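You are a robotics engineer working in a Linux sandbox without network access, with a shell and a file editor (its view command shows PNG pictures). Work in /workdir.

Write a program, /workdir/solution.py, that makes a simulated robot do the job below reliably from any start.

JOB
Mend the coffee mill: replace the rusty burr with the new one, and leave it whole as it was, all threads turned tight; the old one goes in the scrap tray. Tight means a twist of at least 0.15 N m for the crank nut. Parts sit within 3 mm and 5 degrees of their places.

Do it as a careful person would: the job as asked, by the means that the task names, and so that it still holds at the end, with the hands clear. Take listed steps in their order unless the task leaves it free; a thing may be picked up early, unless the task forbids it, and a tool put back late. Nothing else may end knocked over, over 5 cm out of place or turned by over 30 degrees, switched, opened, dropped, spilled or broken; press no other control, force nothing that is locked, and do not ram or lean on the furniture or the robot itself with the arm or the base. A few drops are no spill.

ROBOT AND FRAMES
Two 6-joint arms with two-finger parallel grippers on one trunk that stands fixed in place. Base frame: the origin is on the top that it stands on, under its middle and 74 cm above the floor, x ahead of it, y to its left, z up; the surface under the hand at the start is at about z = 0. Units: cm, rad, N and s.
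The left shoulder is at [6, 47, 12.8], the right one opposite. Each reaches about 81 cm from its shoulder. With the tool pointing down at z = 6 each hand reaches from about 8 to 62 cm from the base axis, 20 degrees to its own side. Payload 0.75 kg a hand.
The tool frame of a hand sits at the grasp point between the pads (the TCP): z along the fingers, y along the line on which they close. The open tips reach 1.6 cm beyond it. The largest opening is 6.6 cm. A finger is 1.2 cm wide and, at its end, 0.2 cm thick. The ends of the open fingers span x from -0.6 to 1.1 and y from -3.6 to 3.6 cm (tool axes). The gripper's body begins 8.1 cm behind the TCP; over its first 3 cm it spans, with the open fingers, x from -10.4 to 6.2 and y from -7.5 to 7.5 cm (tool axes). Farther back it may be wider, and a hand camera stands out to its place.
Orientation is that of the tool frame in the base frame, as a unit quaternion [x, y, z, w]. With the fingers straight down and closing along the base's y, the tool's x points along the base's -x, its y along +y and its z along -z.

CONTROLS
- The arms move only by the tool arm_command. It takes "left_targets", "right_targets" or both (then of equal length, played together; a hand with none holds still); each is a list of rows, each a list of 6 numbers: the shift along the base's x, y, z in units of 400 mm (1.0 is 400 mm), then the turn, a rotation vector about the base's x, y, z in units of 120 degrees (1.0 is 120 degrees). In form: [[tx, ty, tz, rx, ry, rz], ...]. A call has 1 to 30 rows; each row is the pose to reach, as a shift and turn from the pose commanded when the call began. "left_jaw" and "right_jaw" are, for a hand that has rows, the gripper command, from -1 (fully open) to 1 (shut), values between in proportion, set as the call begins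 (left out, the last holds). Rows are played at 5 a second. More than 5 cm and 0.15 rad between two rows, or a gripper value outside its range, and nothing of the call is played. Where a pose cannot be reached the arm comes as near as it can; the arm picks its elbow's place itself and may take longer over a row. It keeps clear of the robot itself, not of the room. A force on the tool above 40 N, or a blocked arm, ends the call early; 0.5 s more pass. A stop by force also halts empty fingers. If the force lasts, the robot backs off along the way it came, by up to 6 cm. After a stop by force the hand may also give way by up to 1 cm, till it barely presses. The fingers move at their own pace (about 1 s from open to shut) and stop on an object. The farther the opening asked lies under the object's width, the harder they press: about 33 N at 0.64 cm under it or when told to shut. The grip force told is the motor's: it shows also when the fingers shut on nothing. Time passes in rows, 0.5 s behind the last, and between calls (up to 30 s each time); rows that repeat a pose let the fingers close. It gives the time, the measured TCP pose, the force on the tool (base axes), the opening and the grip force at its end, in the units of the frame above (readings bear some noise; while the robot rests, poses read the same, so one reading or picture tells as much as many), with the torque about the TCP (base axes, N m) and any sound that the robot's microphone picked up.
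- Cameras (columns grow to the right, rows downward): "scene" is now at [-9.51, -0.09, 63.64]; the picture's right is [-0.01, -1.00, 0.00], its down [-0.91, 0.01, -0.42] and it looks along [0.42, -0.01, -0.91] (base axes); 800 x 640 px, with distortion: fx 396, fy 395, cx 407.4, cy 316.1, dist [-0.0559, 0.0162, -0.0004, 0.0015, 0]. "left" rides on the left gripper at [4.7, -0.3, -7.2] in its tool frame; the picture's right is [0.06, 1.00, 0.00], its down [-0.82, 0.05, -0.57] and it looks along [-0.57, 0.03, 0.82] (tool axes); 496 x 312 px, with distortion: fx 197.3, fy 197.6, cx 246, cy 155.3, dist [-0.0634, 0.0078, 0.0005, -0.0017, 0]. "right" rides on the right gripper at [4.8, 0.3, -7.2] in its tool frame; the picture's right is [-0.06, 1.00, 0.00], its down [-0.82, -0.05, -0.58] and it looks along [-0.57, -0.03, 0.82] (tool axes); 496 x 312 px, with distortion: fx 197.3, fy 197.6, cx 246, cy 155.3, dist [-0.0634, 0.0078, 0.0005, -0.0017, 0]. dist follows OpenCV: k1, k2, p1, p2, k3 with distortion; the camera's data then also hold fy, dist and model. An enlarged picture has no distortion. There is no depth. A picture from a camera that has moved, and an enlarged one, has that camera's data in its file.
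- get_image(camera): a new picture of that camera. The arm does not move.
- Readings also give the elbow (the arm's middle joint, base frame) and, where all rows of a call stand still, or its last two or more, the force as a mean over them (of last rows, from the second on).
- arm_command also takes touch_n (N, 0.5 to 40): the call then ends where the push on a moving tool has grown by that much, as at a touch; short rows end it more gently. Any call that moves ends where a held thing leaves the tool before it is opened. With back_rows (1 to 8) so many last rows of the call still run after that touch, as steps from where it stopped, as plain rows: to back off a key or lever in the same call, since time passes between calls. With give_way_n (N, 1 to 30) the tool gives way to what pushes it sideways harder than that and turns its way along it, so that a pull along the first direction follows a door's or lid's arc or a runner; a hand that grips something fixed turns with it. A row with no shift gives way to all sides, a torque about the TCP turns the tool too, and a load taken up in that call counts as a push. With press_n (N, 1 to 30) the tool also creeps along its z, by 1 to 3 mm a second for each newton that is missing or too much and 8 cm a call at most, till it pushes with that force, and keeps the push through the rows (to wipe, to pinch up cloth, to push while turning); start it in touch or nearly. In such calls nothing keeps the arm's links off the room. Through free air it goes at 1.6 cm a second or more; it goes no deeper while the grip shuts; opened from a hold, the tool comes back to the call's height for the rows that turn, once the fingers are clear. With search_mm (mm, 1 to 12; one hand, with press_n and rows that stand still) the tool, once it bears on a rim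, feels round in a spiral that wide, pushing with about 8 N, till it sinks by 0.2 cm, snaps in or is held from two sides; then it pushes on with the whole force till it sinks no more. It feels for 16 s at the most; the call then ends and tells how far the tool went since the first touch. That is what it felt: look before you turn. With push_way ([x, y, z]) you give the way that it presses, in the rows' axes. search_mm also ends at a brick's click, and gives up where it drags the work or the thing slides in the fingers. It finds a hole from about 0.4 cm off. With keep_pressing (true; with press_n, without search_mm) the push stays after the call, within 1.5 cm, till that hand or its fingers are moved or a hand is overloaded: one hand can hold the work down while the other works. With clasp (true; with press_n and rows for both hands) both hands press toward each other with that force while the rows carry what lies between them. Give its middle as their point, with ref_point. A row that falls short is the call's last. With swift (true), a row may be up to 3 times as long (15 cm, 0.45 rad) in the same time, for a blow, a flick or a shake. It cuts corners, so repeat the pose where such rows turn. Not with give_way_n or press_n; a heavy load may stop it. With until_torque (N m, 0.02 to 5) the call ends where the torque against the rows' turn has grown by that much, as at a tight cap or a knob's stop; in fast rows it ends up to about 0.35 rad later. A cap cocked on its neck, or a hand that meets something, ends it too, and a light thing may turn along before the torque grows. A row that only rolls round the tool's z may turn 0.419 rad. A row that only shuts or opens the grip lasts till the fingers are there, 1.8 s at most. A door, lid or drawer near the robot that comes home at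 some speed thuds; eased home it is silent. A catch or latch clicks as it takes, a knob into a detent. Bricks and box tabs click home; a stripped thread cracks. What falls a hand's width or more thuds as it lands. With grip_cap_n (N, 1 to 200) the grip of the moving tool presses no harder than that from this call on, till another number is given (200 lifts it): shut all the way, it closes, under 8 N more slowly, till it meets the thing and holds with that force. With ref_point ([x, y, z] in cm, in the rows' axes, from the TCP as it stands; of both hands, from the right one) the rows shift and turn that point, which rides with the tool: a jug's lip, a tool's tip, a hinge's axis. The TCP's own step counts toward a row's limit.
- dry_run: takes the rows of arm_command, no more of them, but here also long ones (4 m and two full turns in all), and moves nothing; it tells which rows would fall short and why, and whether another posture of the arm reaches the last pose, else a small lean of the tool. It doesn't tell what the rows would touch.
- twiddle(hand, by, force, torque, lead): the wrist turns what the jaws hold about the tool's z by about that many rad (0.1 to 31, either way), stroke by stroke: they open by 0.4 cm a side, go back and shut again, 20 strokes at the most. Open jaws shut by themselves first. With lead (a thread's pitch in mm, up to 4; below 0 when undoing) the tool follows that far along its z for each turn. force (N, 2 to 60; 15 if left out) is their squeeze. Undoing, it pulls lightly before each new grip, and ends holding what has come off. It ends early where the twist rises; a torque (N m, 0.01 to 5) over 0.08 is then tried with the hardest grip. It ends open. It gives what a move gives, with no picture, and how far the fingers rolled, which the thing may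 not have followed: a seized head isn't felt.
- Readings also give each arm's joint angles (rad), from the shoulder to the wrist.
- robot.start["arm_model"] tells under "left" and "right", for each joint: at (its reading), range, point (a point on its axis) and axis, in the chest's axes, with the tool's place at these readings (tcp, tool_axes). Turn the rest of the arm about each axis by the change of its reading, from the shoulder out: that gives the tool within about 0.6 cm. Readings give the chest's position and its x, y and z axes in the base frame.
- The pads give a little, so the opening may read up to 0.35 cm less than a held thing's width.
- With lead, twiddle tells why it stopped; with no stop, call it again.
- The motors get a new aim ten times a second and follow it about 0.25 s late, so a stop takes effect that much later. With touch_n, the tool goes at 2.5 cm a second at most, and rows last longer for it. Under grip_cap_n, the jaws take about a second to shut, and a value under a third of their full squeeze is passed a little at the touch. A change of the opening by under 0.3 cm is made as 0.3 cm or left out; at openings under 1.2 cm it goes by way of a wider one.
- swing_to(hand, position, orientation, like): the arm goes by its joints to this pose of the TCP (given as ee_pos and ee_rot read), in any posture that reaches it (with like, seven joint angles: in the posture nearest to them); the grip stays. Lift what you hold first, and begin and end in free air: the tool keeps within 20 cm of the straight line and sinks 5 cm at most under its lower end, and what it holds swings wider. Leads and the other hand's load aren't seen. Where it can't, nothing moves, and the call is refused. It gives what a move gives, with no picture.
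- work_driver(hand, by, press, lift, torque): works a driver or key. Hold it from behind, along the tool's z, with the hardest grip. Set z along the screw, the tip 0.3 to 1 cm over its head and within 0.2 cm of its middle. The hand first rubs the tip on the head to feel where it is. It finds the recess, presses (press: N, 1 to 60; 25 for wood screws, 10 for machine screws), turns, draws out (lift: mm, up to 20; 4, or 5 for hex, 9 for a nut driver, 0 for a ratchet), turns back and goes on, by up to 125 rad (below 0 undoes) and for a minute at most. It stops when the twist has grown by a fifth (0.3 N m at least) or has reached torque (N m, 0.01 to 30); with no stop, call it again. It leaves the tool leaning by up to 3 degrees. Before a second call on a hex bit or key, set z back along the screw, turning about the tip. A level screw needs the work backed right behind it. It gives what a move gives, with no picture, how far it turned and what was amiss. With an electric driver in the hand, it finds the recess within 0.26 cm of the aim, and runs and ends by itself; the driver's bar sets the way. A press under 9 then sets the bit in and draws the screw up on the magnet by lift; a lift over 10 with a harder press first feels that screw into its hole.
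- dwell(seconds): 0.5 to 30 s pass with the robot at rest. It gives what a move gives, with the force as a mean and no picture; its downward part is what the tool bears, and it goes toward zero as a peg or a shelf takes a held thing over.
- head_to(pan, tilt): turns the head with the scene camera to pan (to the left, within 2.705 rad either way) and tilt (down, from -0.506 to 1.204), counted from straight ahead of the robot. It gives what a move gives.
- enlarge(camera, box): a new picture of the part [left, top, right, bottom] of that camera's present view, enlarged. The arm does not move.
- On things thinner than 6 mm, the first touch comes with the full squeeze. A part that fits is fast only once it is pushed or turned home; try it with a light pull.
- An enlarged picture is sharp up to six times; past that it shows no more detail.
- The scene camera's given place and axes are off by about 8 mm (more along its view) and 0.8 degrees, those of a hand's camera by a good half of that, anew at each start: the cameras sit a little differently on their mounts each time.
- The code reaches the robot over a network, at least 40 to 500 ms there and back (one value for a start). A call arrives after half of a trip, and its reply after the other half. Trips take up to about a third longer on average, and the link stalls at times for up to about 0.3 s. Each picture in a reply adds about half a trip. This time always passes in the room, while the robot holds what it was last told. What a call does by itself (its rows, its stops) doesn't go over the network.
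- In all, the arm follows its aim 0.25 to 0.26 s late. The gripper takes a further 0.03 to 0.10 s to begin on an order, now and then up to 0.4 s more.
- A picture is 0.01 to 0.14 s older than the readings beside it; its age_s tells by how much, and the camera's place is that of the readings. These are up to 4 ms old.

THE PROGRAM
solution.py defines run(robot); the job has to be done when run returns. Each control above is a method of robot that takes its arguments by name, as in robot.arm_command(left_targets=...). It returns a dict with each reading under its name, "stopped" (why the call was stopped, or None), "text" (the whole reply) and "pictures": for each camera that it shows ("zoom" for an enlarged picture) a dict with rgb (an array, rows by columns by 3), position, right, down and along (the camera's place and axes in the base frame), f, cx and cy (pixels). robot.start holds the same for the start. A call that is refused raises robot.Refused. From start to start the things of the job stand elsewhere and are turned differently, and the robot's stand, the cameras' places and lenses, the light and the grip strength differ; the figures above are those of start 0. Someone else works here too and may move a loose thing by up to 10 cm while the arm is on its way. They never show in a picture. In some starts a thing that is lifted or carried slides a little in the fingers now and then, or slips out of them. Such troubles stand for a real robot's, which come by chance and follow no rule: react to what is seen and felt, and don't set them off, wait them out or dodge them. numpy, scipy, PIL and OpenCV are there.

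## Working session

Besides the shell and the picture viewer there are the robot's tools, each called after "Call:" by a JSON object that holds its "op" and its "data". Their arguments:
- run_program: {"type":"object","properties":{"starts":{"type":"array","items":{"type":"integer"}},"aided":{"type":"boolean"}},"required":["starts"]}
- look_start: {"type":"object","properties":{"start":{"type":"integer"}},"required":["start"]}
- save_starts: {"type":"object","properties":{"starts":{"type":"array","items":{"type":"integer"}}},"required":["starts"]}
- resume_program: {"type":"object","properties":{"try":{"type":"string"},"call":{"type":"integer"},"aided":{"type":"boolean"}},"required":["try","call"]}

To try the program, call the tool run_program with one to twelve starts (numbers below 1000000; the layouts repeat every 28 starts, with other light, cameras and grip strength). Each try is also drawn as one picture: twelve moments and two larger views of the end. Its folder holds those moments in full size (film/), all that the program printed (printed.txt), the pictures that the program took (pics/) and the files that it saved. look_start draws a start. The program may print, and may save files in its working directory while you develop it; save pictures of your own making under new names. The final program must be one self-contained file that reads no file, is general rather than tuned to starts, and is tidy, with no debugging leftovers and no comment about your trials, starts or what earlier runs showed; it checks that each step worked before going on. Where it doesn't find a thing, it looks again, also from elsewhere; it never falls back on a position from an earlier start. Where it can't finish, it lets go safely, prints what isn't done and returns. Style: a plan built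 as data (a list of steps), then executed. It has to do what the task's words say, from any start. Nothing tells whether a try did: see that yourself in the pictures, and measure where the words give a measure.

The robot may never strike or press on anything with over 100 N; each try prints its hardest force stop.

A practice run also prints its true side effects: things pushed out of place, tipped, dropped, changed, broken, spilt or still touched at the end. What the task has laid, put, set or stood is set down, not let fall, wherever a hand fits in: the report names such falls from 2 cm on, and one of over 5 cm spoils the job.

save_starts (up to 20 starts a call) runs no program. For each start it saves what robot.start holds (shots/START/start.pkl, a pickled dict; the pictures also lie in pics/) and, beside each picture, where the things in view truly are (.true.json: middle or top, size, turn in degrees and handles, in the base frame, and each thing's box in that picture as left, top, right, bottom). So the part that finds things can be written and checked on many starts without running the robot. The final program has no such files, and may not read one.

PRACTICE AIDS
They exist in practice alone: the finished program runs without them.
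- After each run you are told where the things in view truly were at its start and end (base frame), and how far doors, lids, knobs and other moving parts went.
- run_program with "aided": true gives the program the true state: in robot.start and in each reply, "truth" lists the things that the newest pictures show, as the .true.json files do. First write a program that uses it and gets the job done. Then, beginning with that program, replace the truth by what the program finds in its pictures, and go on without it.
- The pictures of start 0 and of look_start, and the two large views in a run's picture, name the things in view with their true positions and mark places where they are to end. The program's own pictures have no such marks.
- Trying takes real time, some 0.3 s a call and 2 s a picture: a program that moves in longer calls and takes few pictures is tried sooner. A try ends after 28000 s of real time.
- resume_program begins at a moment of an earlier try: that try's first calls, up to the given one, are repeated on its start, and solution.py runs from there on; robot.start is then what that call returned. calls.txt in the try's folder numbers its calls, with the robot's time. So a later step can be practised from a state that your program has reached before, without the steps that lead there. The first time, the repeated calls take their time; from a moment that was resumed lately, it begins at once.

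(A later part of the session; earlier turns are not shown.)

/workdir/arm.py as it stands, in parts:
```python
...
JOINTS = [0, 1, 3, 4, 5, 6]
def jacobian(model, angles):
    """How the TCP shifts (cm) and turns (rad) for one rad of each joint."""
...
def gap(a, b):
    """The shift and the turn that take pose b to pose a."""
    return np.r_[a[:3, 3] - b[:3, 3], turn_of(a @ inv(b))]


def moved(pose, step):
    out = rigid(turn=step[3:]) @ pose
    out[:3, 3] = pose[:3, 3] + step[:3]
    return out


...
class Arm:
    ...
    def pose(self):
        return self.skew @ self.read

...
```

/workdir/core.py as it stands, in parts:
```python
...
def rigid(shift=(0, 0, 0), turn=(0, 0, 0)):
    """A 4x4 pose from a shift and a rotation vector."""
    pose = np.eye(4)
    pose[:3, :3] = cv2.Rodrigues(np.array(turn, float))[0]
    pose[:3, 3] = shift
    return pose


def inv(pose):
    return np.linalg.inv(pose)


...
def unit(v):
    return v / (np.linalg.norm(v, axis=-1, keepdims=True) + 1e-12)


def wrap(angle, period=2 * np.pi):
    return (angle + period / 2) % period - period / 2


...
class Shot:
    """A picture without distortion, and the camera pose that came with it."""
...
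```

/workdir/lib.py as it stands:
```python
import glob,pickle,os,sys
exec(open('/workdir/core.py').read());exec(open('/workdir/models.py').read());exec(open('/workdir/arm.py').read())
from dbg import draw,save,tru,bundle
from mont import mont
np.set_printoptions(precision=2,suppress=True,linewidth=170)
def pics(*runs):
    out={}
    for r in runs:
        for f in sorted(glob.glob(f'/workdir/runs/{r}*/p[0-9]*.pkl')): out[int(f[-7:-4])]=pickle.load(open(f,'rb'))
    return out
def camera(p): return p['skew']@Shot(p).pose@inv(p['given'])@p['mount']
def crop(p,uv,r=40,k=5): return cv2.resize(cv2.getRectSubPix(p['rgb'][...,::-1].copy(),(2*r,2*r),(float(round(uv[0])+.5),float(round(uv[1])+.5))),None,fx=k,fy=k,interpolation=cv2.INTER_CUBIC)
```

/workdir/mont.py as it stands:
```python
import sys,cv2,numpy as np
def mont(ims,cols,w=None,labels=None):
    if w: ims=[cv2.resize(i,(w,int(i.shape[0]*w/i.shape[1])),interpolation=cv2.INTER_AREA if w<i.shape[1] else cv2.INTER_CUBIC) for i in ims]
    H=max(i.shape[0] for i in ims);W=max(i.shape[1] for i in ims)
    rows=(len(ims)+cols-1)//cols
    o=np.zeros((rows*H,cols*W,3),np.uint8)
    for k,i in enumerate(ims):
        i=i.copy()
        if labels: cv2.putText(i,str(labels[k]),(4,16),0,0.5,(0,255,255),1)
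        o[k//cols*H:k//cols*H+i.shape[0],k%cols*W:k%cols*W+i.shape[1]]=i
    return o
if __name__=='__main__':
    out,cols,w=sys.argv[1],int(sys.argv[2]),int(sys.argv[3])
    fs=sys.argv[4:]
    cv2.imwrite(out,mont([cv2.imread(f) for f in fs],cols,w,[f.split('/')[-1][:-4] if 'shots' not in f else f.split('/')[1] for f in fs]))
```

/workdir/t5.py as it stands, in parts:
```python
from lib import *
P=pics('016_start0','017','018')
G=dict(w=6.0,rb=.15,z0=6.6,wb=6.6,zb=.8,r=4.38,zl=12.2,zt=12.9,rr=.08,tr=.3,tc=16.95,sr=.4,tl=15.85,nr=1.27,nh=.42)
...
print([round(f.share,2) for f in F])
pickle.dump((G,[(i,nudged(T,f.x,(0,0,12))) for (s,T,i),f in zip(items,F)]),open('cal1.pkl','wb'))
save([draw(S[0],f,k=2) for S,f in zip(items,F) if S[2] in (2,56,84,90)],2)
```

View /workdir/v/a.png

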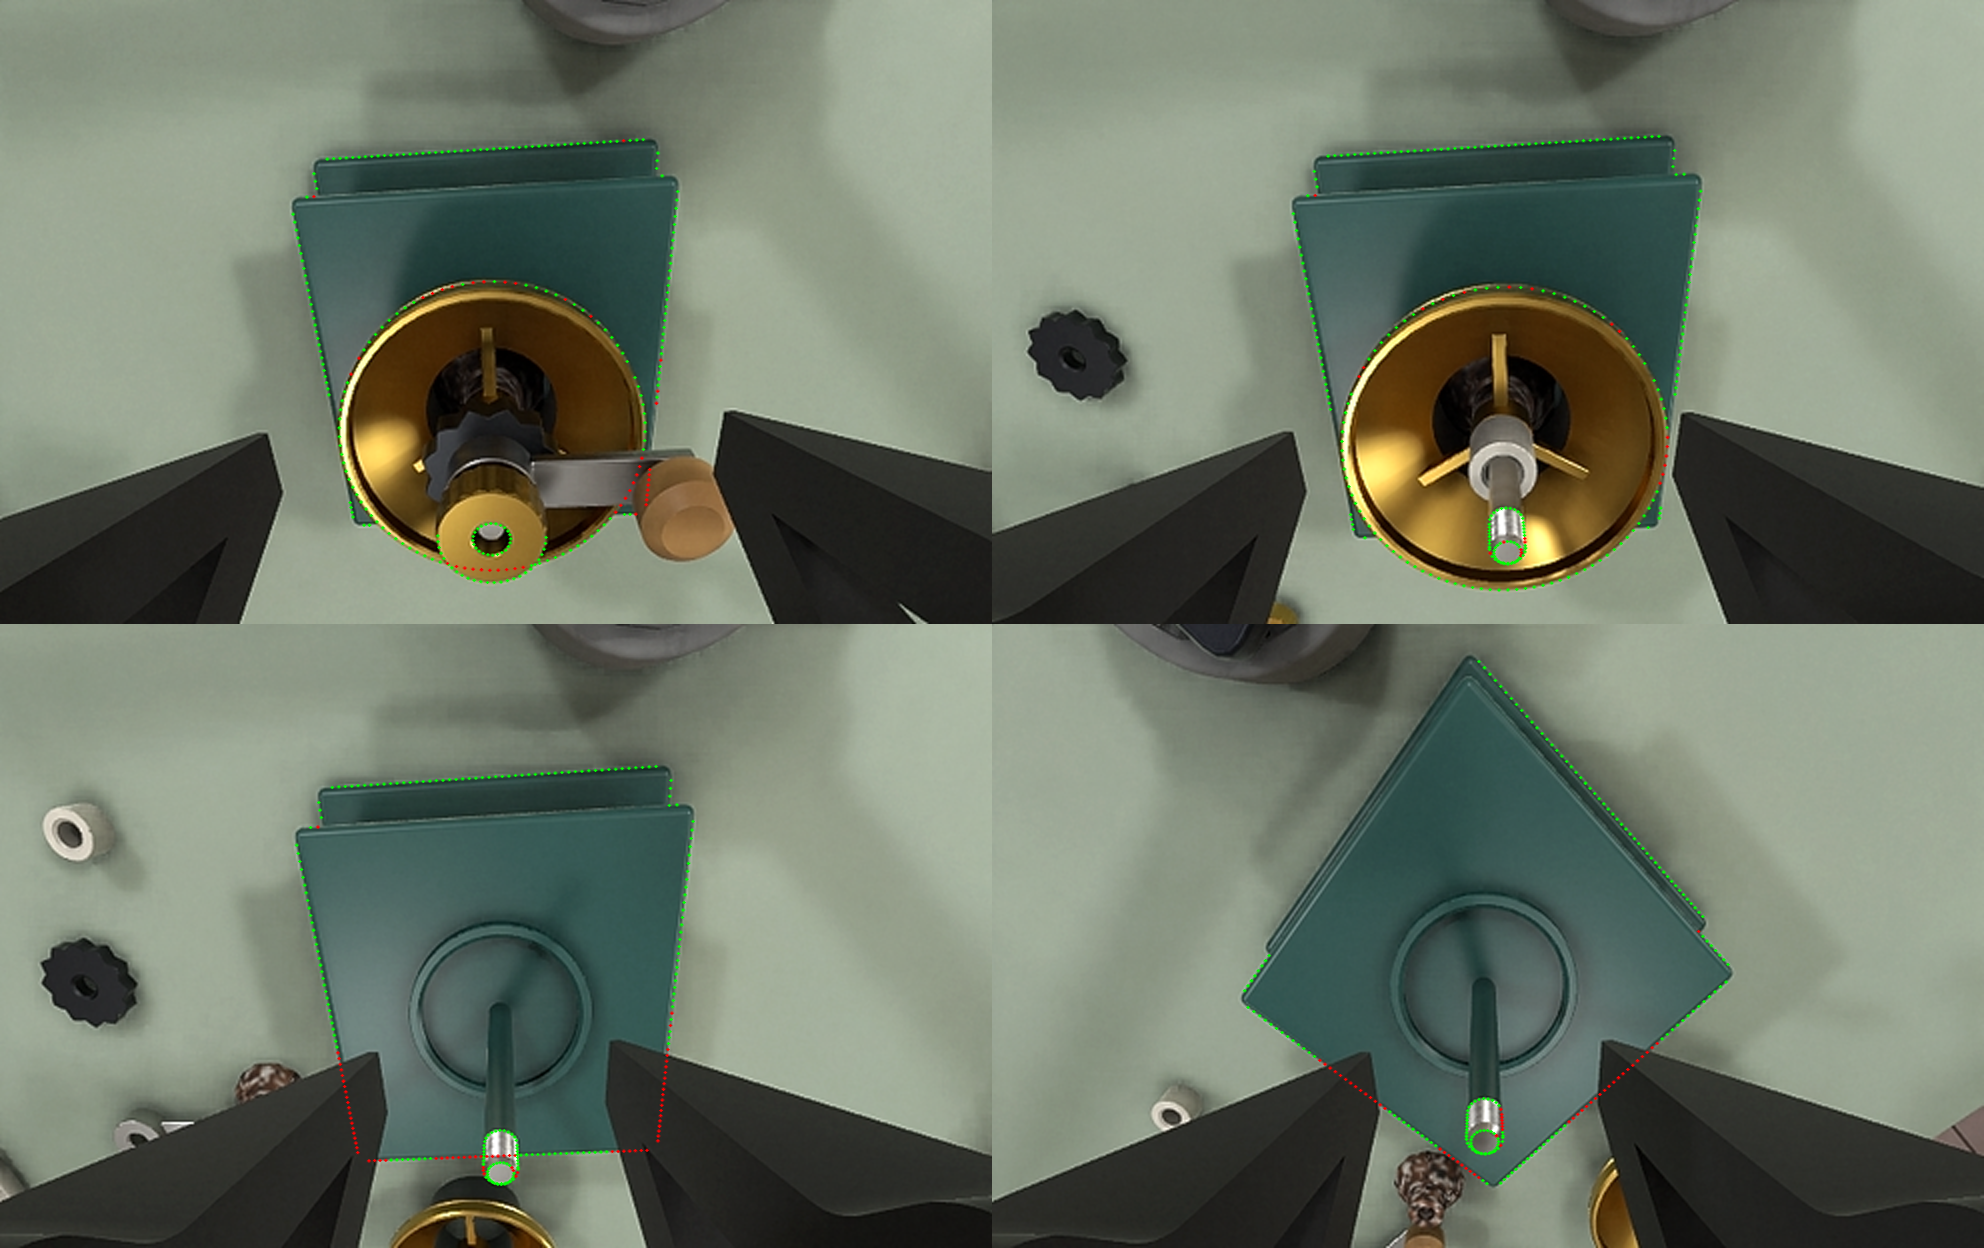

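```bash
cd /workdir && cat >> lib.py <<'EOF'
def fk(M,q):
    T=np.eye(4)
    for i,a in zip(JOINTS,q):
        pt=np.array(M['point'][i]);T=T@rigid(pt,unit(np.array(M['axis'][i]))*(a-M['at'][i]))@rigid(-pt)
    E=np.eye(4);E[:3,:3]=Rotation.from_matrix(np.array(M['tool_axes']).T).as_matrix();E[:3,3]=M['tcp']
    return rigid([0,0,12.79])@T@E
def ik(M,T,side=-1):
    yaw=np.arctan2(-T[1,0],-T[0,0]);yaw=wrap(yaw+side*1.3)-side*1.3
    q=np.array([1.2,.3,1.3,0,1.6,1.2+side*yaw])
    for i in range(20): q=q+np.linalg.solve(jacobian(M,q),gap(T,fk(M,q)))*(.5 if i<5 else 1)
    return q
EOF
cat > t6.py <<'EOF'
from lib import *
from scipy.optimize import least_squares
P=pics('016_start0','017','018');G,C=pickle.load(open('cal1.pkl','rb'));M=P[60]['model']
D=[]
for i,T in C:
    p=P[i];read=Shot(p).pose@inv(p['given']);q=ik(M,read);D.append((i,read,q,inv(T),p['mount']))
# parked parts: held position from truth
def res(x,kind):
    out=[]
    for i,read,q,cam,mount in D:
        c=cam.copy();c[:3,3]*=1+x[12];c=rigid([14.5,-5,0])@c;tool=c@inv(mount@rigid(x[6:9],x[9:12]))
        pred=rigid(x[:3],x[3:6])@read if kind=='rigid' else moved(read,gap(fk(M,q+x[:6]),fk(M,q)))
        if kind=='both': pred=rigid(x[13:16])@pred
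        out.append(gap(tool,pred))
    return np.array(out)
for kind in ('rigid','joint','both'):
    r=least_squares(lambda x:np.r_[(res(x,kind)*[10,10,10,200,200,200]).ravel(),x[6:9]/.05,x[9:12]/.004,x[13:]],np.zeros(16))
    e=res(r.x,kind)*[10,10,10,57.3,57.3,57.3];print(kind,r.x[:6]*(57.3 if kind!='rigid' else np.repeat([1,57.3],3)),r.x[6:9],r.x[9:12]*57.3,r.x[12]*100,r.x[13:],'rms',e.std(0))
    if kind!='joint':
        for d,k in zip(D,e): print(d[0],d[1][:3,3],round(d[2][5],1),k)
EOF
python t6.py
```

```text
rigid [ 0.71 -0.26 -0.83 -0.02 -2.01  2.63] [ 0.   -0.03 -0.02] [ 0.03  0.45 -0.15] 0.5108133167479223 [0. 0. 0.] rms [0.86 0.96 0.61 0.09 0.11 0.23]
1 [11.54 -5.12 24.91] 1.4 [ 1.69  0.81  0.77  0.11  0.04 -0.25]
2 [10.81 -5.2  23.14] 1.5 [ 1.35  1.12  0.61  0.18  0.16 -0.17]
3 [14.24 -5.54 21.2 ] 2.6 [-0.39 -0.85 -0.55  0.07  0.   -0.01]
33 [14.37 -5.66 22.45] 1.4 [ 0.08 -0.68 -0.17 -0.06 -0.31 -0.06]
38 [10.99 -5.63 23.07] 1.5 [ 0.66  1.23  0.65  0.06  0.07 -0.15]
39 [14.15 -7.25 22.31] -0.2 [-0.08  0.03 -0.11 -0.03 -0.16 -0.01]
40 [14.38 -4.75 20.24] -0.2 [ 0.32 -0.35 -0.53  0.09 -0.1   0.09]
48 [11.02 -5.36 22.03] 1.5 [ 0.47  1.08  0.62  0.11  0.05 -0.07]
49 [14.58 -5.86 19.27] 1.4 [-1.11 -0.85 -0.39 -0.1  -0.24  0.15]
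56 [10.95 -5.72 21.86] 1.5 [ 0.32  1.18  0.98  0.11  0.03 -0.04]
59 [14.49 -5.88 17.68] 1.4 [-1.18 -0.95 -0.48 -0.06 -0.07  0.47]
66 [10.87 -5.37 22.21] 1.5 [ 0.63  1.14  0.65  0.1   0.12 -0.08]
67 [14.41 -5.5  16.81] 1.4 [-1.71 -0.86 -0.25  0.08 -0.    0.79]
74 [10.69 -5.57 22.32] 1.5 [ 0.24  1.11  1.1   0.14  0.03 -0.09]
76 [14.18 -5.65 21.15] 1.4 [-0.02 -0.77 -0.48 -0.02 -0.06  0.01]
77 [14.29 -5.16 15.36] 1.4 [-1.67 -1.14 -0.18 -0.05  0.02  0.34]
84 [10.75 -5.34 22.33] 1.5 [ 0.69  1.17  0.86  0.12  0.09 -0.09]
86 [14.57 -5.65 22.12] 1.4 [ 0.14 -0.73 -0.74 -0.08 -0.04 -0.08]
87 [16.3  -5.3  21.41] 1.4 [ 0.04 -1.84 -1.   -0.14 -0.1  -0.03]
88 [14.15 -4.98 15.76] 1.4 [-1.46 -0.94 -0.47 -0.05 -0.    0.33]
89 [14.38 -8.32 22.22] -0.2 [-0.11 -0.14 -0.04 -0.1  -0.14  0.04]
90 [12.57 -3.43 22.19] 2.2 [ 0.77  0.07 -0.17  0.06 -0.09 -0.18]
91 [14.08 -4.36 22.36] 3.1 [ 0.09 -0.14 -0.78 -0.09 -0.17 -0.17]
92 [11.2  -5.2  23.19] 3.1 [ 0.25  1.3   0.1   0.09 -0.11 -0.17]
joint [ 0.83  0.54 -0.29 -2.06 -0.62 -2.24] [ 0.   -0.02 -0.01] [0.06 0.19 0.12] 0.9255652773915579 [0. 0. 0.] rms [0.25 0.14 0.19 0.06 0.1  0.11]
both [ 0.59  0.29 -0.08 -2.06 -0.59 -2.48] [-0.   -0.02 -0.01] [0.06 0.18 0.13] 0.8894326449689457 [-0.15  0.15 -0.08] rms [0.22 0.12 0.2  0.06 0.1  0.11]
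1 [11.54 -5.12 24.91] 1.4 [ 0.2  -0.18  0.08  0.07  0.08 -0.03]
2 [10.81 -5.2  23.14] 1.5 [ 0.5  -0.07 -0.11  0.06  0.19 -0.06]
3 [14.24 -5.54 21.2 ] 2.6 [ 0.09 -0.17 -0.15  0.05  0.01 -0.03]
33 [14.37 -5.66 22.45] 1.4 [-0.43  0.04  0.3   0.   -0.28  0.  ]
38 [10.99 -5.63 23.07] 1.5 [-0.02  0.13 -0.05 -0.05  0.09 -0.06]
39 [14.15 -7.25 22.31] -0.2 [-0.17 -0.06  0.25  0.01 -0.03  0.  ]
40 [14.38 -4.75 20.24] -0.2 [ 0.1  -0.23 -0.02  0.1   0.02  0.04]
48 [11.02 -5.36 22.03] 1.5 [ 0.04  0.08 -0.03 -0.01  0.08 -0.03]
49 [14.58 -5.86 19.27] 1.4 [-0.44  0.14  0.09 -0.03 -0.2  -0.01]
56 [10.95 -5.72 21.86] 1.5 [ 0.08  0.12  0.26 -0.01  0.06 -0.04]
59 [14.49 -5.88 17.68] 1.4 [ 0.09  0.07 -0.07  0.   -0.04  0.21]
66 [10.87 -5.37 22.21] 1.5 [ 0.14  0.02 -0.1  -0.02  0.15 -0.04]
67 [14.41 -5.5  16.81] 1.4 [-0.23  0.14  0.09  0.14  0.05  0.47]
74 [10.69 -5.57 22.32] 1.5 [-0.22 -0.11  0.28  0.01  0.09 -0.05]
76 [14.18 -5.65 21.15] 1.4 [-0.08 -0.07 -0.09  0.02 -0.03 -0.02]
77 [14.29 -5.16 15.36] 1.4 [ 0.25 -0.15  0.11 -0.    0.04 -0.05]
84 [10.75 -5.34 22.33] 1.5 [ 0.16 -0.01  0.1  -0.01  0.11 -0.04]
86 [14.57 -5.65 22.12] 1.4 [-0.26  0.13 -0.17 -0.02 -0.04 -0.02]
87 [16.3  -5.3  21.41] 1.4 [-0.25 -0.04  0.14  0.01 -0.05 -0.01]
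88 [14.15 -4.98 15.76] 1.4 [ 0.26 -0.03 -0.22 -0.    0.05 -0.05]
89 [14.38 -8.32 22.22] -0.2 [ 0.2  -0.1   0.34 -0.04 -0.01  0.02]
90 [12.57 -3.43 22.19] 2.2 [-0.01 -0.05 -0.21 -0.03 -0.07 -0.07]
91 [14.08 -4.36 22.36] 3.1 [-0.1   0.24 -0.34 -0.16 -0.13 -0.07]
92 [11.2  -5.2  23.19] 3.1 [ 0.07  0.17 -0.48 -0.11 -0.02 -0.08]
```

```bash
cd /workdir && ls && cat core.py
```

```text
arm.py
cal1.pkl
core.py
dbg.py
dev0.py
dev1.py
dev2.py
kin.py
layouts.txt
lib.py
models.py
mont.py
pics
pm.py
rect.py
runs
shots
solution.py
start0
t1.py
t2.py
t3.py
t4.py
t5.py
t6.py
v
import cv2
import numpy as np
from scipy.ndimage import gaussian_filter1d
from scipy.spatial.transform import Rotation

# ---------------------------------------------------------------- geometry


def rigid(shift=(0, 0, 0), turn=(0, 0, 0)):
    """A 4x4 pose from a shift and a rotation vector."""
    pose = np.eye(4)
    pose[:3, :3] = cv2.Rodrigues(np.array(turn, float))[0]
    pose[:3, 3] = shift
    return pose


def inv(pose):
    return np.linalg.inv(pose)


def carry(pose, points):
    return np.asarray(points, float) @ pose[:3, :3].T + pose[:3, 3]


def turn_of(pose):
    return Rotation.from_matrix(pose[:3, :3]).as_rotvec()


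def unit(v):
    return v / (np.linalg.norm(v, axis=-1, keepdims=True) + 1e-12)


def wrap(angle, period=2 * np.pi):
    return (angle + period / 2) % period - period / 2


def ramp(x, low, high):
    """0 at low, 1 at high, straight between."""
    return np.clip((x - low) / (high - low), 0, 1)


# ---------------------------------------------------------------- pictures


class Shot:
    """A picture without distortion, and the camera pose that came with it."""

    def __init__(self, pic):
        rgb = np.ascontiguousarray(pic["rgb"])
        self.f, self.centre = pic["f"], np.array([pic["cx"], pic["cy"]])
        if "dist" in pic:
            lens = np.array([[self.f, 0, pic["cx"]], [0, pic["fy"], pic["cy"]], [0, 0, 1]])
            ideal = lens.copy()
            ideal[1, 1] = self.f
            rgb = cv2.undistort(rgb, lens, np.array(pic["dist"], float), None, ideal)
        self.rgb = rgb.astype(np.float32)
        self.size = np.array(rgb.shape[1::-1])
        self.pose = np.eye(4)
        axes = np.column_stack([pic["right"], pic["down"], pic["along"]])
        self.pose[:3, :3] = Rotation.from_matrix(axes).as_matrix()
        self.pose[:3, 3] = pic["position"]
        self.top = self._top_colour()
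        self.rgb /= self.top
        self.clear = np.ones(rgb.shape[:2], np.uint8)

    def _top_colour(self):
        """The colour of the lit work top: the commonest pale green, used as white."""
        px = cv2.blur(self.rgb, (3, 3))[::4, ::4].reshape(-1, 3) + 1
        green = np.log(px[:, 1] ** 2 / (px[:, 0] * px[:, 2]))
        warm = np.log(px[:, 0] / px[:, 2])
        px = px[(green > 0.1) & (green < 0.45) & (np.abs(warm) < 0.35) & (px[:, 1] > 60)]
        if len(px) < 30:
            return np.float32([150, 165, 142])
        return np.median(px[px[:, 1] >= np.median(px[:, 1])], axis=0)

    def project(self, points):
        """Pixels of points given in the camera's frame."""
        return points[..., :2] / np.maximum(points[..., 2:], 0.1) * self.f + self.centre

    def ray(self, uv):
        uv = (np.asarray(uv, float) - self.centre) / self.f
        return np.concatenate([uv, np.ones(uv.shape[:-1] + (1,))], axis=-1)

    def cover(self, points):
        """Marks what lies behind the hull of these points as hidden."""
        hull = cv2.convexHull(np.int32(np.round(self.project(points))))
        cv2.fillConvexPoly(self.clear, hull, 0)
        cv2.polylines(self.clear, [hull], True, 0, 7)

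    def within(self, uv):
        inside = np.all((uv >= 2) & (uv <= self.size - 3), axis=-1)
        at = np.clip(np.round(uv), 0, self.size - 1).astype(int)
        return inside & (self.clear[at[..., 1], at[..., 0]] > 0)

    def colours(self, uv):
        uv = np.asarray(uv, np.float32)
        flat = uv.reshape(len(uv), -1, 2)
        found = cv2.remap(self.rgb, flat, None, cv2.INTER_LINEAR, borderMode=cv2.BORDER_REPLICATE)
        return found.reshape(uv.shape[:-1] + (3,))


def light(c):
    return c.mean(axis=-1)


def warmth(c):
    """Above 0 for brass, wood and rust, below 0 for the mill's teal."""
    return np.log((c[..., 0] + 0.04) / (c[..., 2] + 0.04))


def greenness(c):
    """About 0 for the work top, below 0 for grey things."""
    return np.log((c[..., 1] + 0.04) ** 2 / ((c[..., 0] + 0.04) * (c[..., 2] + 0.04)))


def is_top(c):
    return ramp(light(c), 0.3, 0.45) * ramp(np.abs(warmth(c)), 0.25, 0.15)


def is_teal(c):
    return ramp(warmth(c), -0.1, -0.25) * ramp(light(c), 0.85, 0.7)


def is_brass(c):
    return ramp(warmth(c), 0.2, 0.45)


def is_dark(c):
    return ramp(light(c), 0.55, 0.4)


# Each kind of edge weighs a step from the colour inside it to the colour outside.
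EDGE_KINDS = {
    "any": lambda a, b: 1.0,
    "dark": lambda a, b: is_dark(a) * ramp(light(b) - light(a), 0.03, 0.12),
    "teal": lambda a, b: is_top(b) * ramp(light(b) - light(a), 0.03, 0.12) * ramp(warmth(a) - warmth(b), 0.0, -0.15),
    "brass": lambda a, b: ramp(warmth(a), 0.05, 0.3) * ramp(warmth(b), 0.25, 0.1),
    "up": lambda a, b: ramp(light(b) - light(a), 0.0, 0.04),
    "down": lambda a, b: ramp(light(a) - light(b), 0.0, 0.04),
}


class Curve:
    """Samples of an edge in the camera's frame; its inside lies to the right of its run."""

    def __init__(self, kind, points, runs, seen=True, weight=1.0, swell=0.0):
        self.kind, self.points, self.runs, self.weight, self.swell = kind, points, runs, weight, swell
        self.seen = np.broadcast_to(seen, len(points))

    def pixels(self, shot):
        uv = shot.project(self.points)
        run = unit(shot.project(self.points + 0.01 * self.runs) - uv)
        normal = np.column_stack([run[:, 1], -run[:, 0]])
        return uv + normal * (self.swell * shot.f / self.points[:, 2:]), normal


def line(kind, pose, a, b, count, **options):
    a, b = carry(pose, [a, b])
    share = (np.arange(count)[:, None] + 0.5) / count
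    return Curve(kind, a + share * (b - a), np.tile(unit(b - a), (count, 1)), **options)


def edge_scores(shot, curve, reach):
    """For each sample, how much like the curve's edge each step along its normal looks."""
    uv, normal = curve.pixels(shot)
    steps = np.arange(-reach - 3, reach + 3.01, 0.5)
    along = uv[:, None] + steps[:, None] * normal[:, None]
    side = np.column_stack([-normal[:, 1], normal[:, 0]])[:, None]
    strip = sum(shot.colours(along + k * side) for k in (-1, 0, 1)) / 3
    slope = np.linalg.norm(gaussian_filter1d(strip, 1.4, axis=1, order=1), axis=-1) * 2
    strip = gaussian_filter1d(strip, 1.0, axis=1)
    fits = EDGE_KINDS[curve.kind](strip[:, :-10], strip[:, 10:]) * shot.within(along[:, 5:-5])
    return uv, normal, steps[5:-5], slope[:, 5:-5], fits * curve.seen[:, None]


def find_edges(shot, curve, reach):
    """The best edge near each sample: its pixel, its normal and a weight from 0 to 1."""
    uv, normal, steps, slope, fits = edge_scores(shot, curve, reach)
    peak = np.zeros(slope.shape, bool)
    peak[:, 1:-1] = (slope[:, 1:-1] > slope[:, :-2]) & (slope[:, 1:-1] >= slope[:, 2:])
    worth = peak * fits * ramp(slope, 0.012, 0.05)
    best = np.argmax(worth * np.sqrt(slope) * np.exp(-0.7 * (steps / reach) ** 2), axis=1)
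    best, row = np.clip(best, 1, len(steps) - 2), np.arange(len(uv))
    a, b, c = slope[row, best - 1], slope[row, best], slope[row, best + 1]
    offset = steps[best] + 0.25 * np.clip((a - c) / (a - 2 * b + c - 1e-9), -1, 1)
    return uv + offset[:, None] * normal, normal, worth[row, best]


class Fit:
    """Fits model(x) -> [(shot, curve), ...] to the edges in the pictures, x about 0 +- spread."""

    def __init__(self, model, spread, start=None, reaches=(8, 5, 3, 2, 2), noise=0.7):
        spread = np.array(spread, float)
        x = np.zeros(len(spread)) if start is None else np.array(start, float)
        for reach in reaches:
            pairs = model(x)
            found = [find_edges(shot, curve, reach) for shot, curve in pairs]
            target, normal, worth = (np.concatenate(part) for part in zip(*found))
            trust = np.concatenate([np.full(len(c.points), c.weight) for _, c in pairs])

            def misses(y):
                uv = np.concatenate([c.pixels(s)[0] for s, c in model(y)])
                return np.sum((uv - target) * normal, axis=1)

            miss = misses(x)
            slopes = np.column_stack([(misses(x + 1e-4 * e) - miss) / 1e-4 for e in np.eye(len(x))])
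            step = np.zeros(len(x))
            for scale in np.geomspace(reach, max(0.5, reach / 5), 8):
                w = worth * trust / (1 + ((miss + slopes @ step) / scale) ** 2) ** 2 / noise ** 2
                info = slopes.T @ (w[:, None] * slopes) + np.diag(spread ** -2)
                step = np.linalg.solve(info, -slopes.T @ (w * miss) - x / spread ** 2)
            x = x + step
        self.x, self.error = x, np.sqrt(np.diag(np.linalg.inv(info)))
        self.pairs, self.miss, self.worth, self.target = model(x), misses(x), worth, target
        self.hits = worth * np.exp(-0.5 * (self.miss / 0.8) ** 2)
        seen = np.concatenate([c.seen & s.within(c.pixels(s)[0]) for s, c in self.pairs])
        self.support = float(np.sum(self.hits * trust))
        self.share = self.support / max(np.sum(seen * trust), 1e-9)


def best_shift(shot, curves, reach, step=2):
    """The shift in pixels that lays the curves best on the picture's edges, and its score."""
    span = np.arange(-reach, reach + 0.1, step)
    shifts = np.stack(np.meshgrid(span, span), axis=-1).reshape(-1, 2)
    total = np.zeros(len(shifts))
    for curve in curves:
        uv, normal = (part[curve.seen][:, None] for part in curve.pixels(shot))
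        if len(uv):
            a, b = (shot.colours(uv + shifts + k * (step + 2) * normal) for k in (-1, 1))
            worth = EDGE_KINDS[curve.kind](a, b) * ramp(np.linalg.norm(a - b, axis=-1), 0.05, 0.25)
            total += curve.weight * np.sum(worth * shot.within(uv + shifts), axis=0)
    total = cv2.GaussianBlur(total.reshape(len(span), -1), (0, 0), 1.0).ravel()
    return shifts[np.argmax(total)], float(total.max())


def circle(kind, pose, radius, z, count, side=0, seen=True, **options):
    """A circle about the pose's z; side 1 keeps the half that faces the camera, -1 the other."""
    a = np.arange(count) * 2 * np.pi / count
    out = np.column_stack([np.cos(a), np.sin(a), np.zeros(count)]) @ pose[:3, :3].T
    points = carry(pose, [0, 0, z]) + out * np.reshape(radius, (-1, 1))
    facing = -np.sum(out * unit(points), axis=1)
    return Curve(kind, points, np.cross(out, pose[:3, 2]), seen & (side * facing >= 0), **options)


def flanks(kind, pose, radius, low, high, count, **options):
    """The two straight outlines of a cylinder about the pose's z."""
    eye = inv(pose)[:3, 3]
    middle, half = np.arctan2(eye[1], eye[0]), np.arccos(min(radius / (np.hypot(*eye[:2]) + 1e-9), 1))
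    a, b = (radius * np.array([np.cos(t), np.sin(t)]) for t in (middle - half, middle + half))
    options["seen"] = half > 0.5
    return [line(kind, pose, (*a, low), (*a, high), count, **options),
            line(kind, pose, (*b, high), (*b, low), count, **options)]
```

```bash
cd /workdir && cat models.py arm.py
```

```text
# ---------------------------------------------------------------- shapes (cm)

PLATE_Z = 7.3
SPINDLE_Z = 17.1
DOWN = rigid(turn=(0, np.pi, 0))
GEO = dict(w=6.0, rb=.15, z0=6.6, wb=6.6, zb=.8, r=4.38, zl=12.2, zt=12.9, rr=.08)


def finger_curves(tool, opening):
    """The outline of the two finger ends; tool is the tool frame in the camera's frame."""
    edges = (((0.918, 0.272, 1.367), (1.4, 1.281, -1.0), 25),
             ((-1.736, 0.452, -3.0), (-0.093, -0.003, 1.533), 30),
             ((0.053, -0.002, 1.535), (0.736, 0.005, 1.543), 8))
    curves = []
    for a, b, count in edges:
        a, b = np.add(a, (0, opening / 2, 0)), np.add(b, (0, opening / 2, 0))
        curves += [line("dark", tool, a, b, count), line("dark", tool, b * (1, -1, 1), a * (1, -1, 1), count)]
    return curves


def mill_curves(mill, hopper, G=GEO):
    """The outline of the mill's two plates against the work top, and of the hopper's rim."""
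    eye, bevel, curves = inv(mill)[:3, 3], G['rb'], []
    for half, low, high, other_z, other_half in ((G['w'], G['z0'], PLATE_Z, 0.3, G['wb'] + .15), (G['wb'], 0, G['zb'], 7.0, G['w'] + .15)):
        for quarter in range(4):
            side = mill @ rigid(turn=(0, 0, quarter * np.pi / 2))
            z = low + bevel if inv(side)[0, 3] > half else high - bevel
            edge = line("teal", side, (half - bevel, half - 0.3, z), (half - bevel, 0.3 - half, z), 50, swell=bevel)
            sight = carry(inv(mill), edge.points) - eye
            sight = sight[:, :2] / sight[:, 2:]
            edge.seen = np.abs(eye[:2] + sight * (other_z - eye[2])).max(axis=1) > other_half
            if hopper:
                edge.seen &= np.linalg.norm(eye[:2] + sight * (12.6 - eye[2]), axis=1) > 4.55
            curves.append(edge)
    if hopper:
        curves += [circle("brass", mill, G['r'] - G['rr'], G['zt'] - G['rr'], 100, -1, swell=G['rr']),
                   circle("brass", mill, G['r'] - G['rr'], G['zl'] + G['rr'], 100, 1, swell=G['rr'])]
    return curves


def nudged(pose, x, pivot=(0, 0, 0)):
    """The pose, shifted by x[:3] and turned by x[3:6] about a pivot, all in its own frame."""
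    return pose @ rigid(np.add(pivot, x[:3]), x[3:6]) @ rigid(np.negative(pivot))


def fit_mill(shot, guess, hopper, rough=False):
    """The mill's pose in the camera's frame, and the fit."""
    if rough:
        tries = []
        for yaw in (-0.1, -0.05, 0, 0.05, 0.1):
            turned = guess @ rigid(turn=(0, 0, yaw))
            shift, score = best_shift(shot, mill_curves(turned, hopper), shot.f * 0.16, shot.f * 0.01)
            sight = unit(carry(turned, (0, 0, 8)))
            tries.append((score, rigid(turn=np.cross(sight, unit(shot.ray(shot.project(sight) + shift)))) @ turned))
        guess = max(tries, key=lambda t: t[0])[1]
    spread = [1.0] * 3 + [0.1] * 3 if rough else [0.3] * 3 + [0.001] * 3
    fit = Fit(lambda x: [(shot, c) for c in mill_curves(nudged(guess, x, (0, 0, 12)), hopper)], spread,
              reaches=(14, 10, 8, 5, 4, 3, 2, 2) if rough else (8, 5, 4, 3, 2, 2))
    return nudged(guess, fit.x, (0, 0, 12)), fit


def fit_mount(shots, given):
    """The true pose of a hand's camera in its tool frame, from [(shot, opening), ...] of the fingers."""
    def mount(x):
        return rigid(x[:3]) @ given @ rigid(turn=x[3:])

    shot, opening = shots[0]
    shift, _ = best_shift(shot, finger_curves(inv(given), opening), shot.f * 0.14, shot.f * 0.007)
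    start = np.r_[-given[:3, :2] @ shift * 9 / shot.f, 0, 0, 0]
    fit = Fit(lambda x: [(s, c) for s, gap in shots for c in finger_curves(inv(mount(x)), gap)],
              [0.4] * 3 + [0.006] * 3, start, reaches=(14, 10, 8, 5, 3, 2, 2))
    return mount(fit.x), fit


def cover_fingers(shot, tool, opening):
    finger = np.array([(0.88, 0, 1.55), (0.92, 0.27, 1.37), (1.8, 2.2, -3), (-0.09, 0, 1.53), (-1.74, 0.45, -3), (-1.74, 2.5, -3)])
    for side in (1, -1):
        shot.cover(carry(tool, (finger + (0, opening / 2, 0)) * (1, side, 1)))


# ---------------------------------------------------------------- the arms

JOINTS = [0, 1, 3, 4, 5, 6]


def jacobian(model, angles):
    """How the TCP shifts (cm) and turns (rad) for one rad of each joint."""
    pose, axes, points = np.eye(4), [], []
    for i, angle in zip(JOINTS, angles):
        axis, point = unit(np.array(model["axis"][i])), np.array(model["point"][i])
        axes.append(pose[:3, :3] @ axis)
        points.append(carry(pose, point))
        pose = pose @ rigid(point, axis * (angle - model["at"][i])) @ rigid(-point)
    return np.vstack([np.cross(axes, carry(pose, model["tcp"]) - points).T, np.transpose(axes)])


def gap(a, b):
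    """The shift and the turn that take pose b to pose a."""
    return np.r_[a[:3, 3] - b[:3, 3], turn_of(a @ inv(b))]


def moved(pose, step):
    out = rigid(turn=step[3:]) @ pose
    out[:3, 3] = pose[:3, 3] + step[:3]
    return out


def between(a, b, pace, turn_pace, least=1):
    """Evenly spaced poses after a, up to b."""
    step = gap(b, a)
    count = max(least, int(np.ceil(max(np.linalg.norm(step[:3]) / pace, np.linalg.norm(step[3:]) / turn_pace))))
    return [moved(a, step * (i + 1) / count) for i in range(count)]


class Arm:
    def __init__(self, robot, name):
        self.robot, self.name, self.side = robot, name, 1 if name == "left" else -1
        self.model = robot.start["arm_model"][name]
        self.note(robot.start)
        self.aim = self.read.copy()
        self.skew, self.trim, self.way = np.eye(4), np.zeros(6), np.ones(6)

    def note(self, reply):
        self.last, key = reply, self.name + "_"
        self.read = rigid(reply[key + "ee_pos"], Rotation.from_quat(reply[key + "ee_rot"]).as_rotvec())
        self.angles = np.array(reply[key + "joint angles"])[JOINTS]
        self.opening = reply[key + "opening"]
        return reply

    @property
    def pose(self):
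        return self.skew @ self.read

    def lead(self, slopes, way):
        """How far (rad) each joint's aim must lie from it, to move that way against weight and friction."""
        reach = np.linalg.norm(slopes[:2, 0])
        middle = np.array([0, -0.52 * reach, -5, 0, 0, 0])
        friction = np.array([2.5, 2 + 0.42 * reach, 6, 2.5, 5, 3.5])
        return (middle + friction * way) / 1000 + self.trim

    def send(self, aims, opening=None, **options):
        if opening is not None:
            options[self.name + "_jaw"] = float(np.clip(1 - opening / 3.3, -1, 1))
        while aims:
            part, aims = aims[:30], aims[30:]
            rows = [(gap(aim, self.aim) / np.repeat([40, np.radians(120)], 3)).tolist() for aim in part]
            reply = self.note(self.robot.arm_command(**{self.name + "_targets": rows}, **options))
            self.aim = part[-1]
            if reply["stopped"]:
                self.aim = self.read.copy()
                break
        return reply

    def follow(self, path, hold=1, rest=False, **options):
        """Moves through true poses, one a row, each joint led against its friction."""
        at, angles, aims = self.read, self.angles, [self.aim]
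        mark = angles.copy()
        for pose in path:
            pose = inv(self.skew) @ pose
            angles = angles + np.linalg.solve(jacobian(self.model, angles), gap(pose, at))
            turned = np.abs(angles - mark) > 0.003
            self.way = np.where(turned, np.sign(angles - mark), self.way)
            mark = np.where(turned, angles, mark)
            slopes, at = jacobian(self.model, angles), pose
            aims += between(aims[-1], moved(pose, slopes @ self.lead(slopes, self.way)), 4.9, 0.145)
        aims += aims[-1:] * hold
        if rest:
            self.way = np.zeros(6)
            aims.append(moved(at, slopes @ self.lead(slopes, 0)))
        return self.send(aims[1:], **options)

    def go(self, *poses, pace=3.0, **options):
        path = [self.pose]
        for pose in poses:
            path += between(path[-1], pose, pace, 0.12)
        return self.follow(path[1:], **options)

    def sync(self):
        """Makes the commanded pose a known one."""
        slopes = jacobian(self.model, self.angles)
        aim = moved(self.read, slopes @ self.lead(slopes, 0))
        self.note(self.robot.swing_to(hand=self.name, position=aim[:3, 3].tolist(),
                                      orientation=Rotation.from_matrix(aim[:3, :3]).as_quat().tolist(),
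                                      like=self.last[self.name + "_joint angles"]))
        self.aim = aim
```

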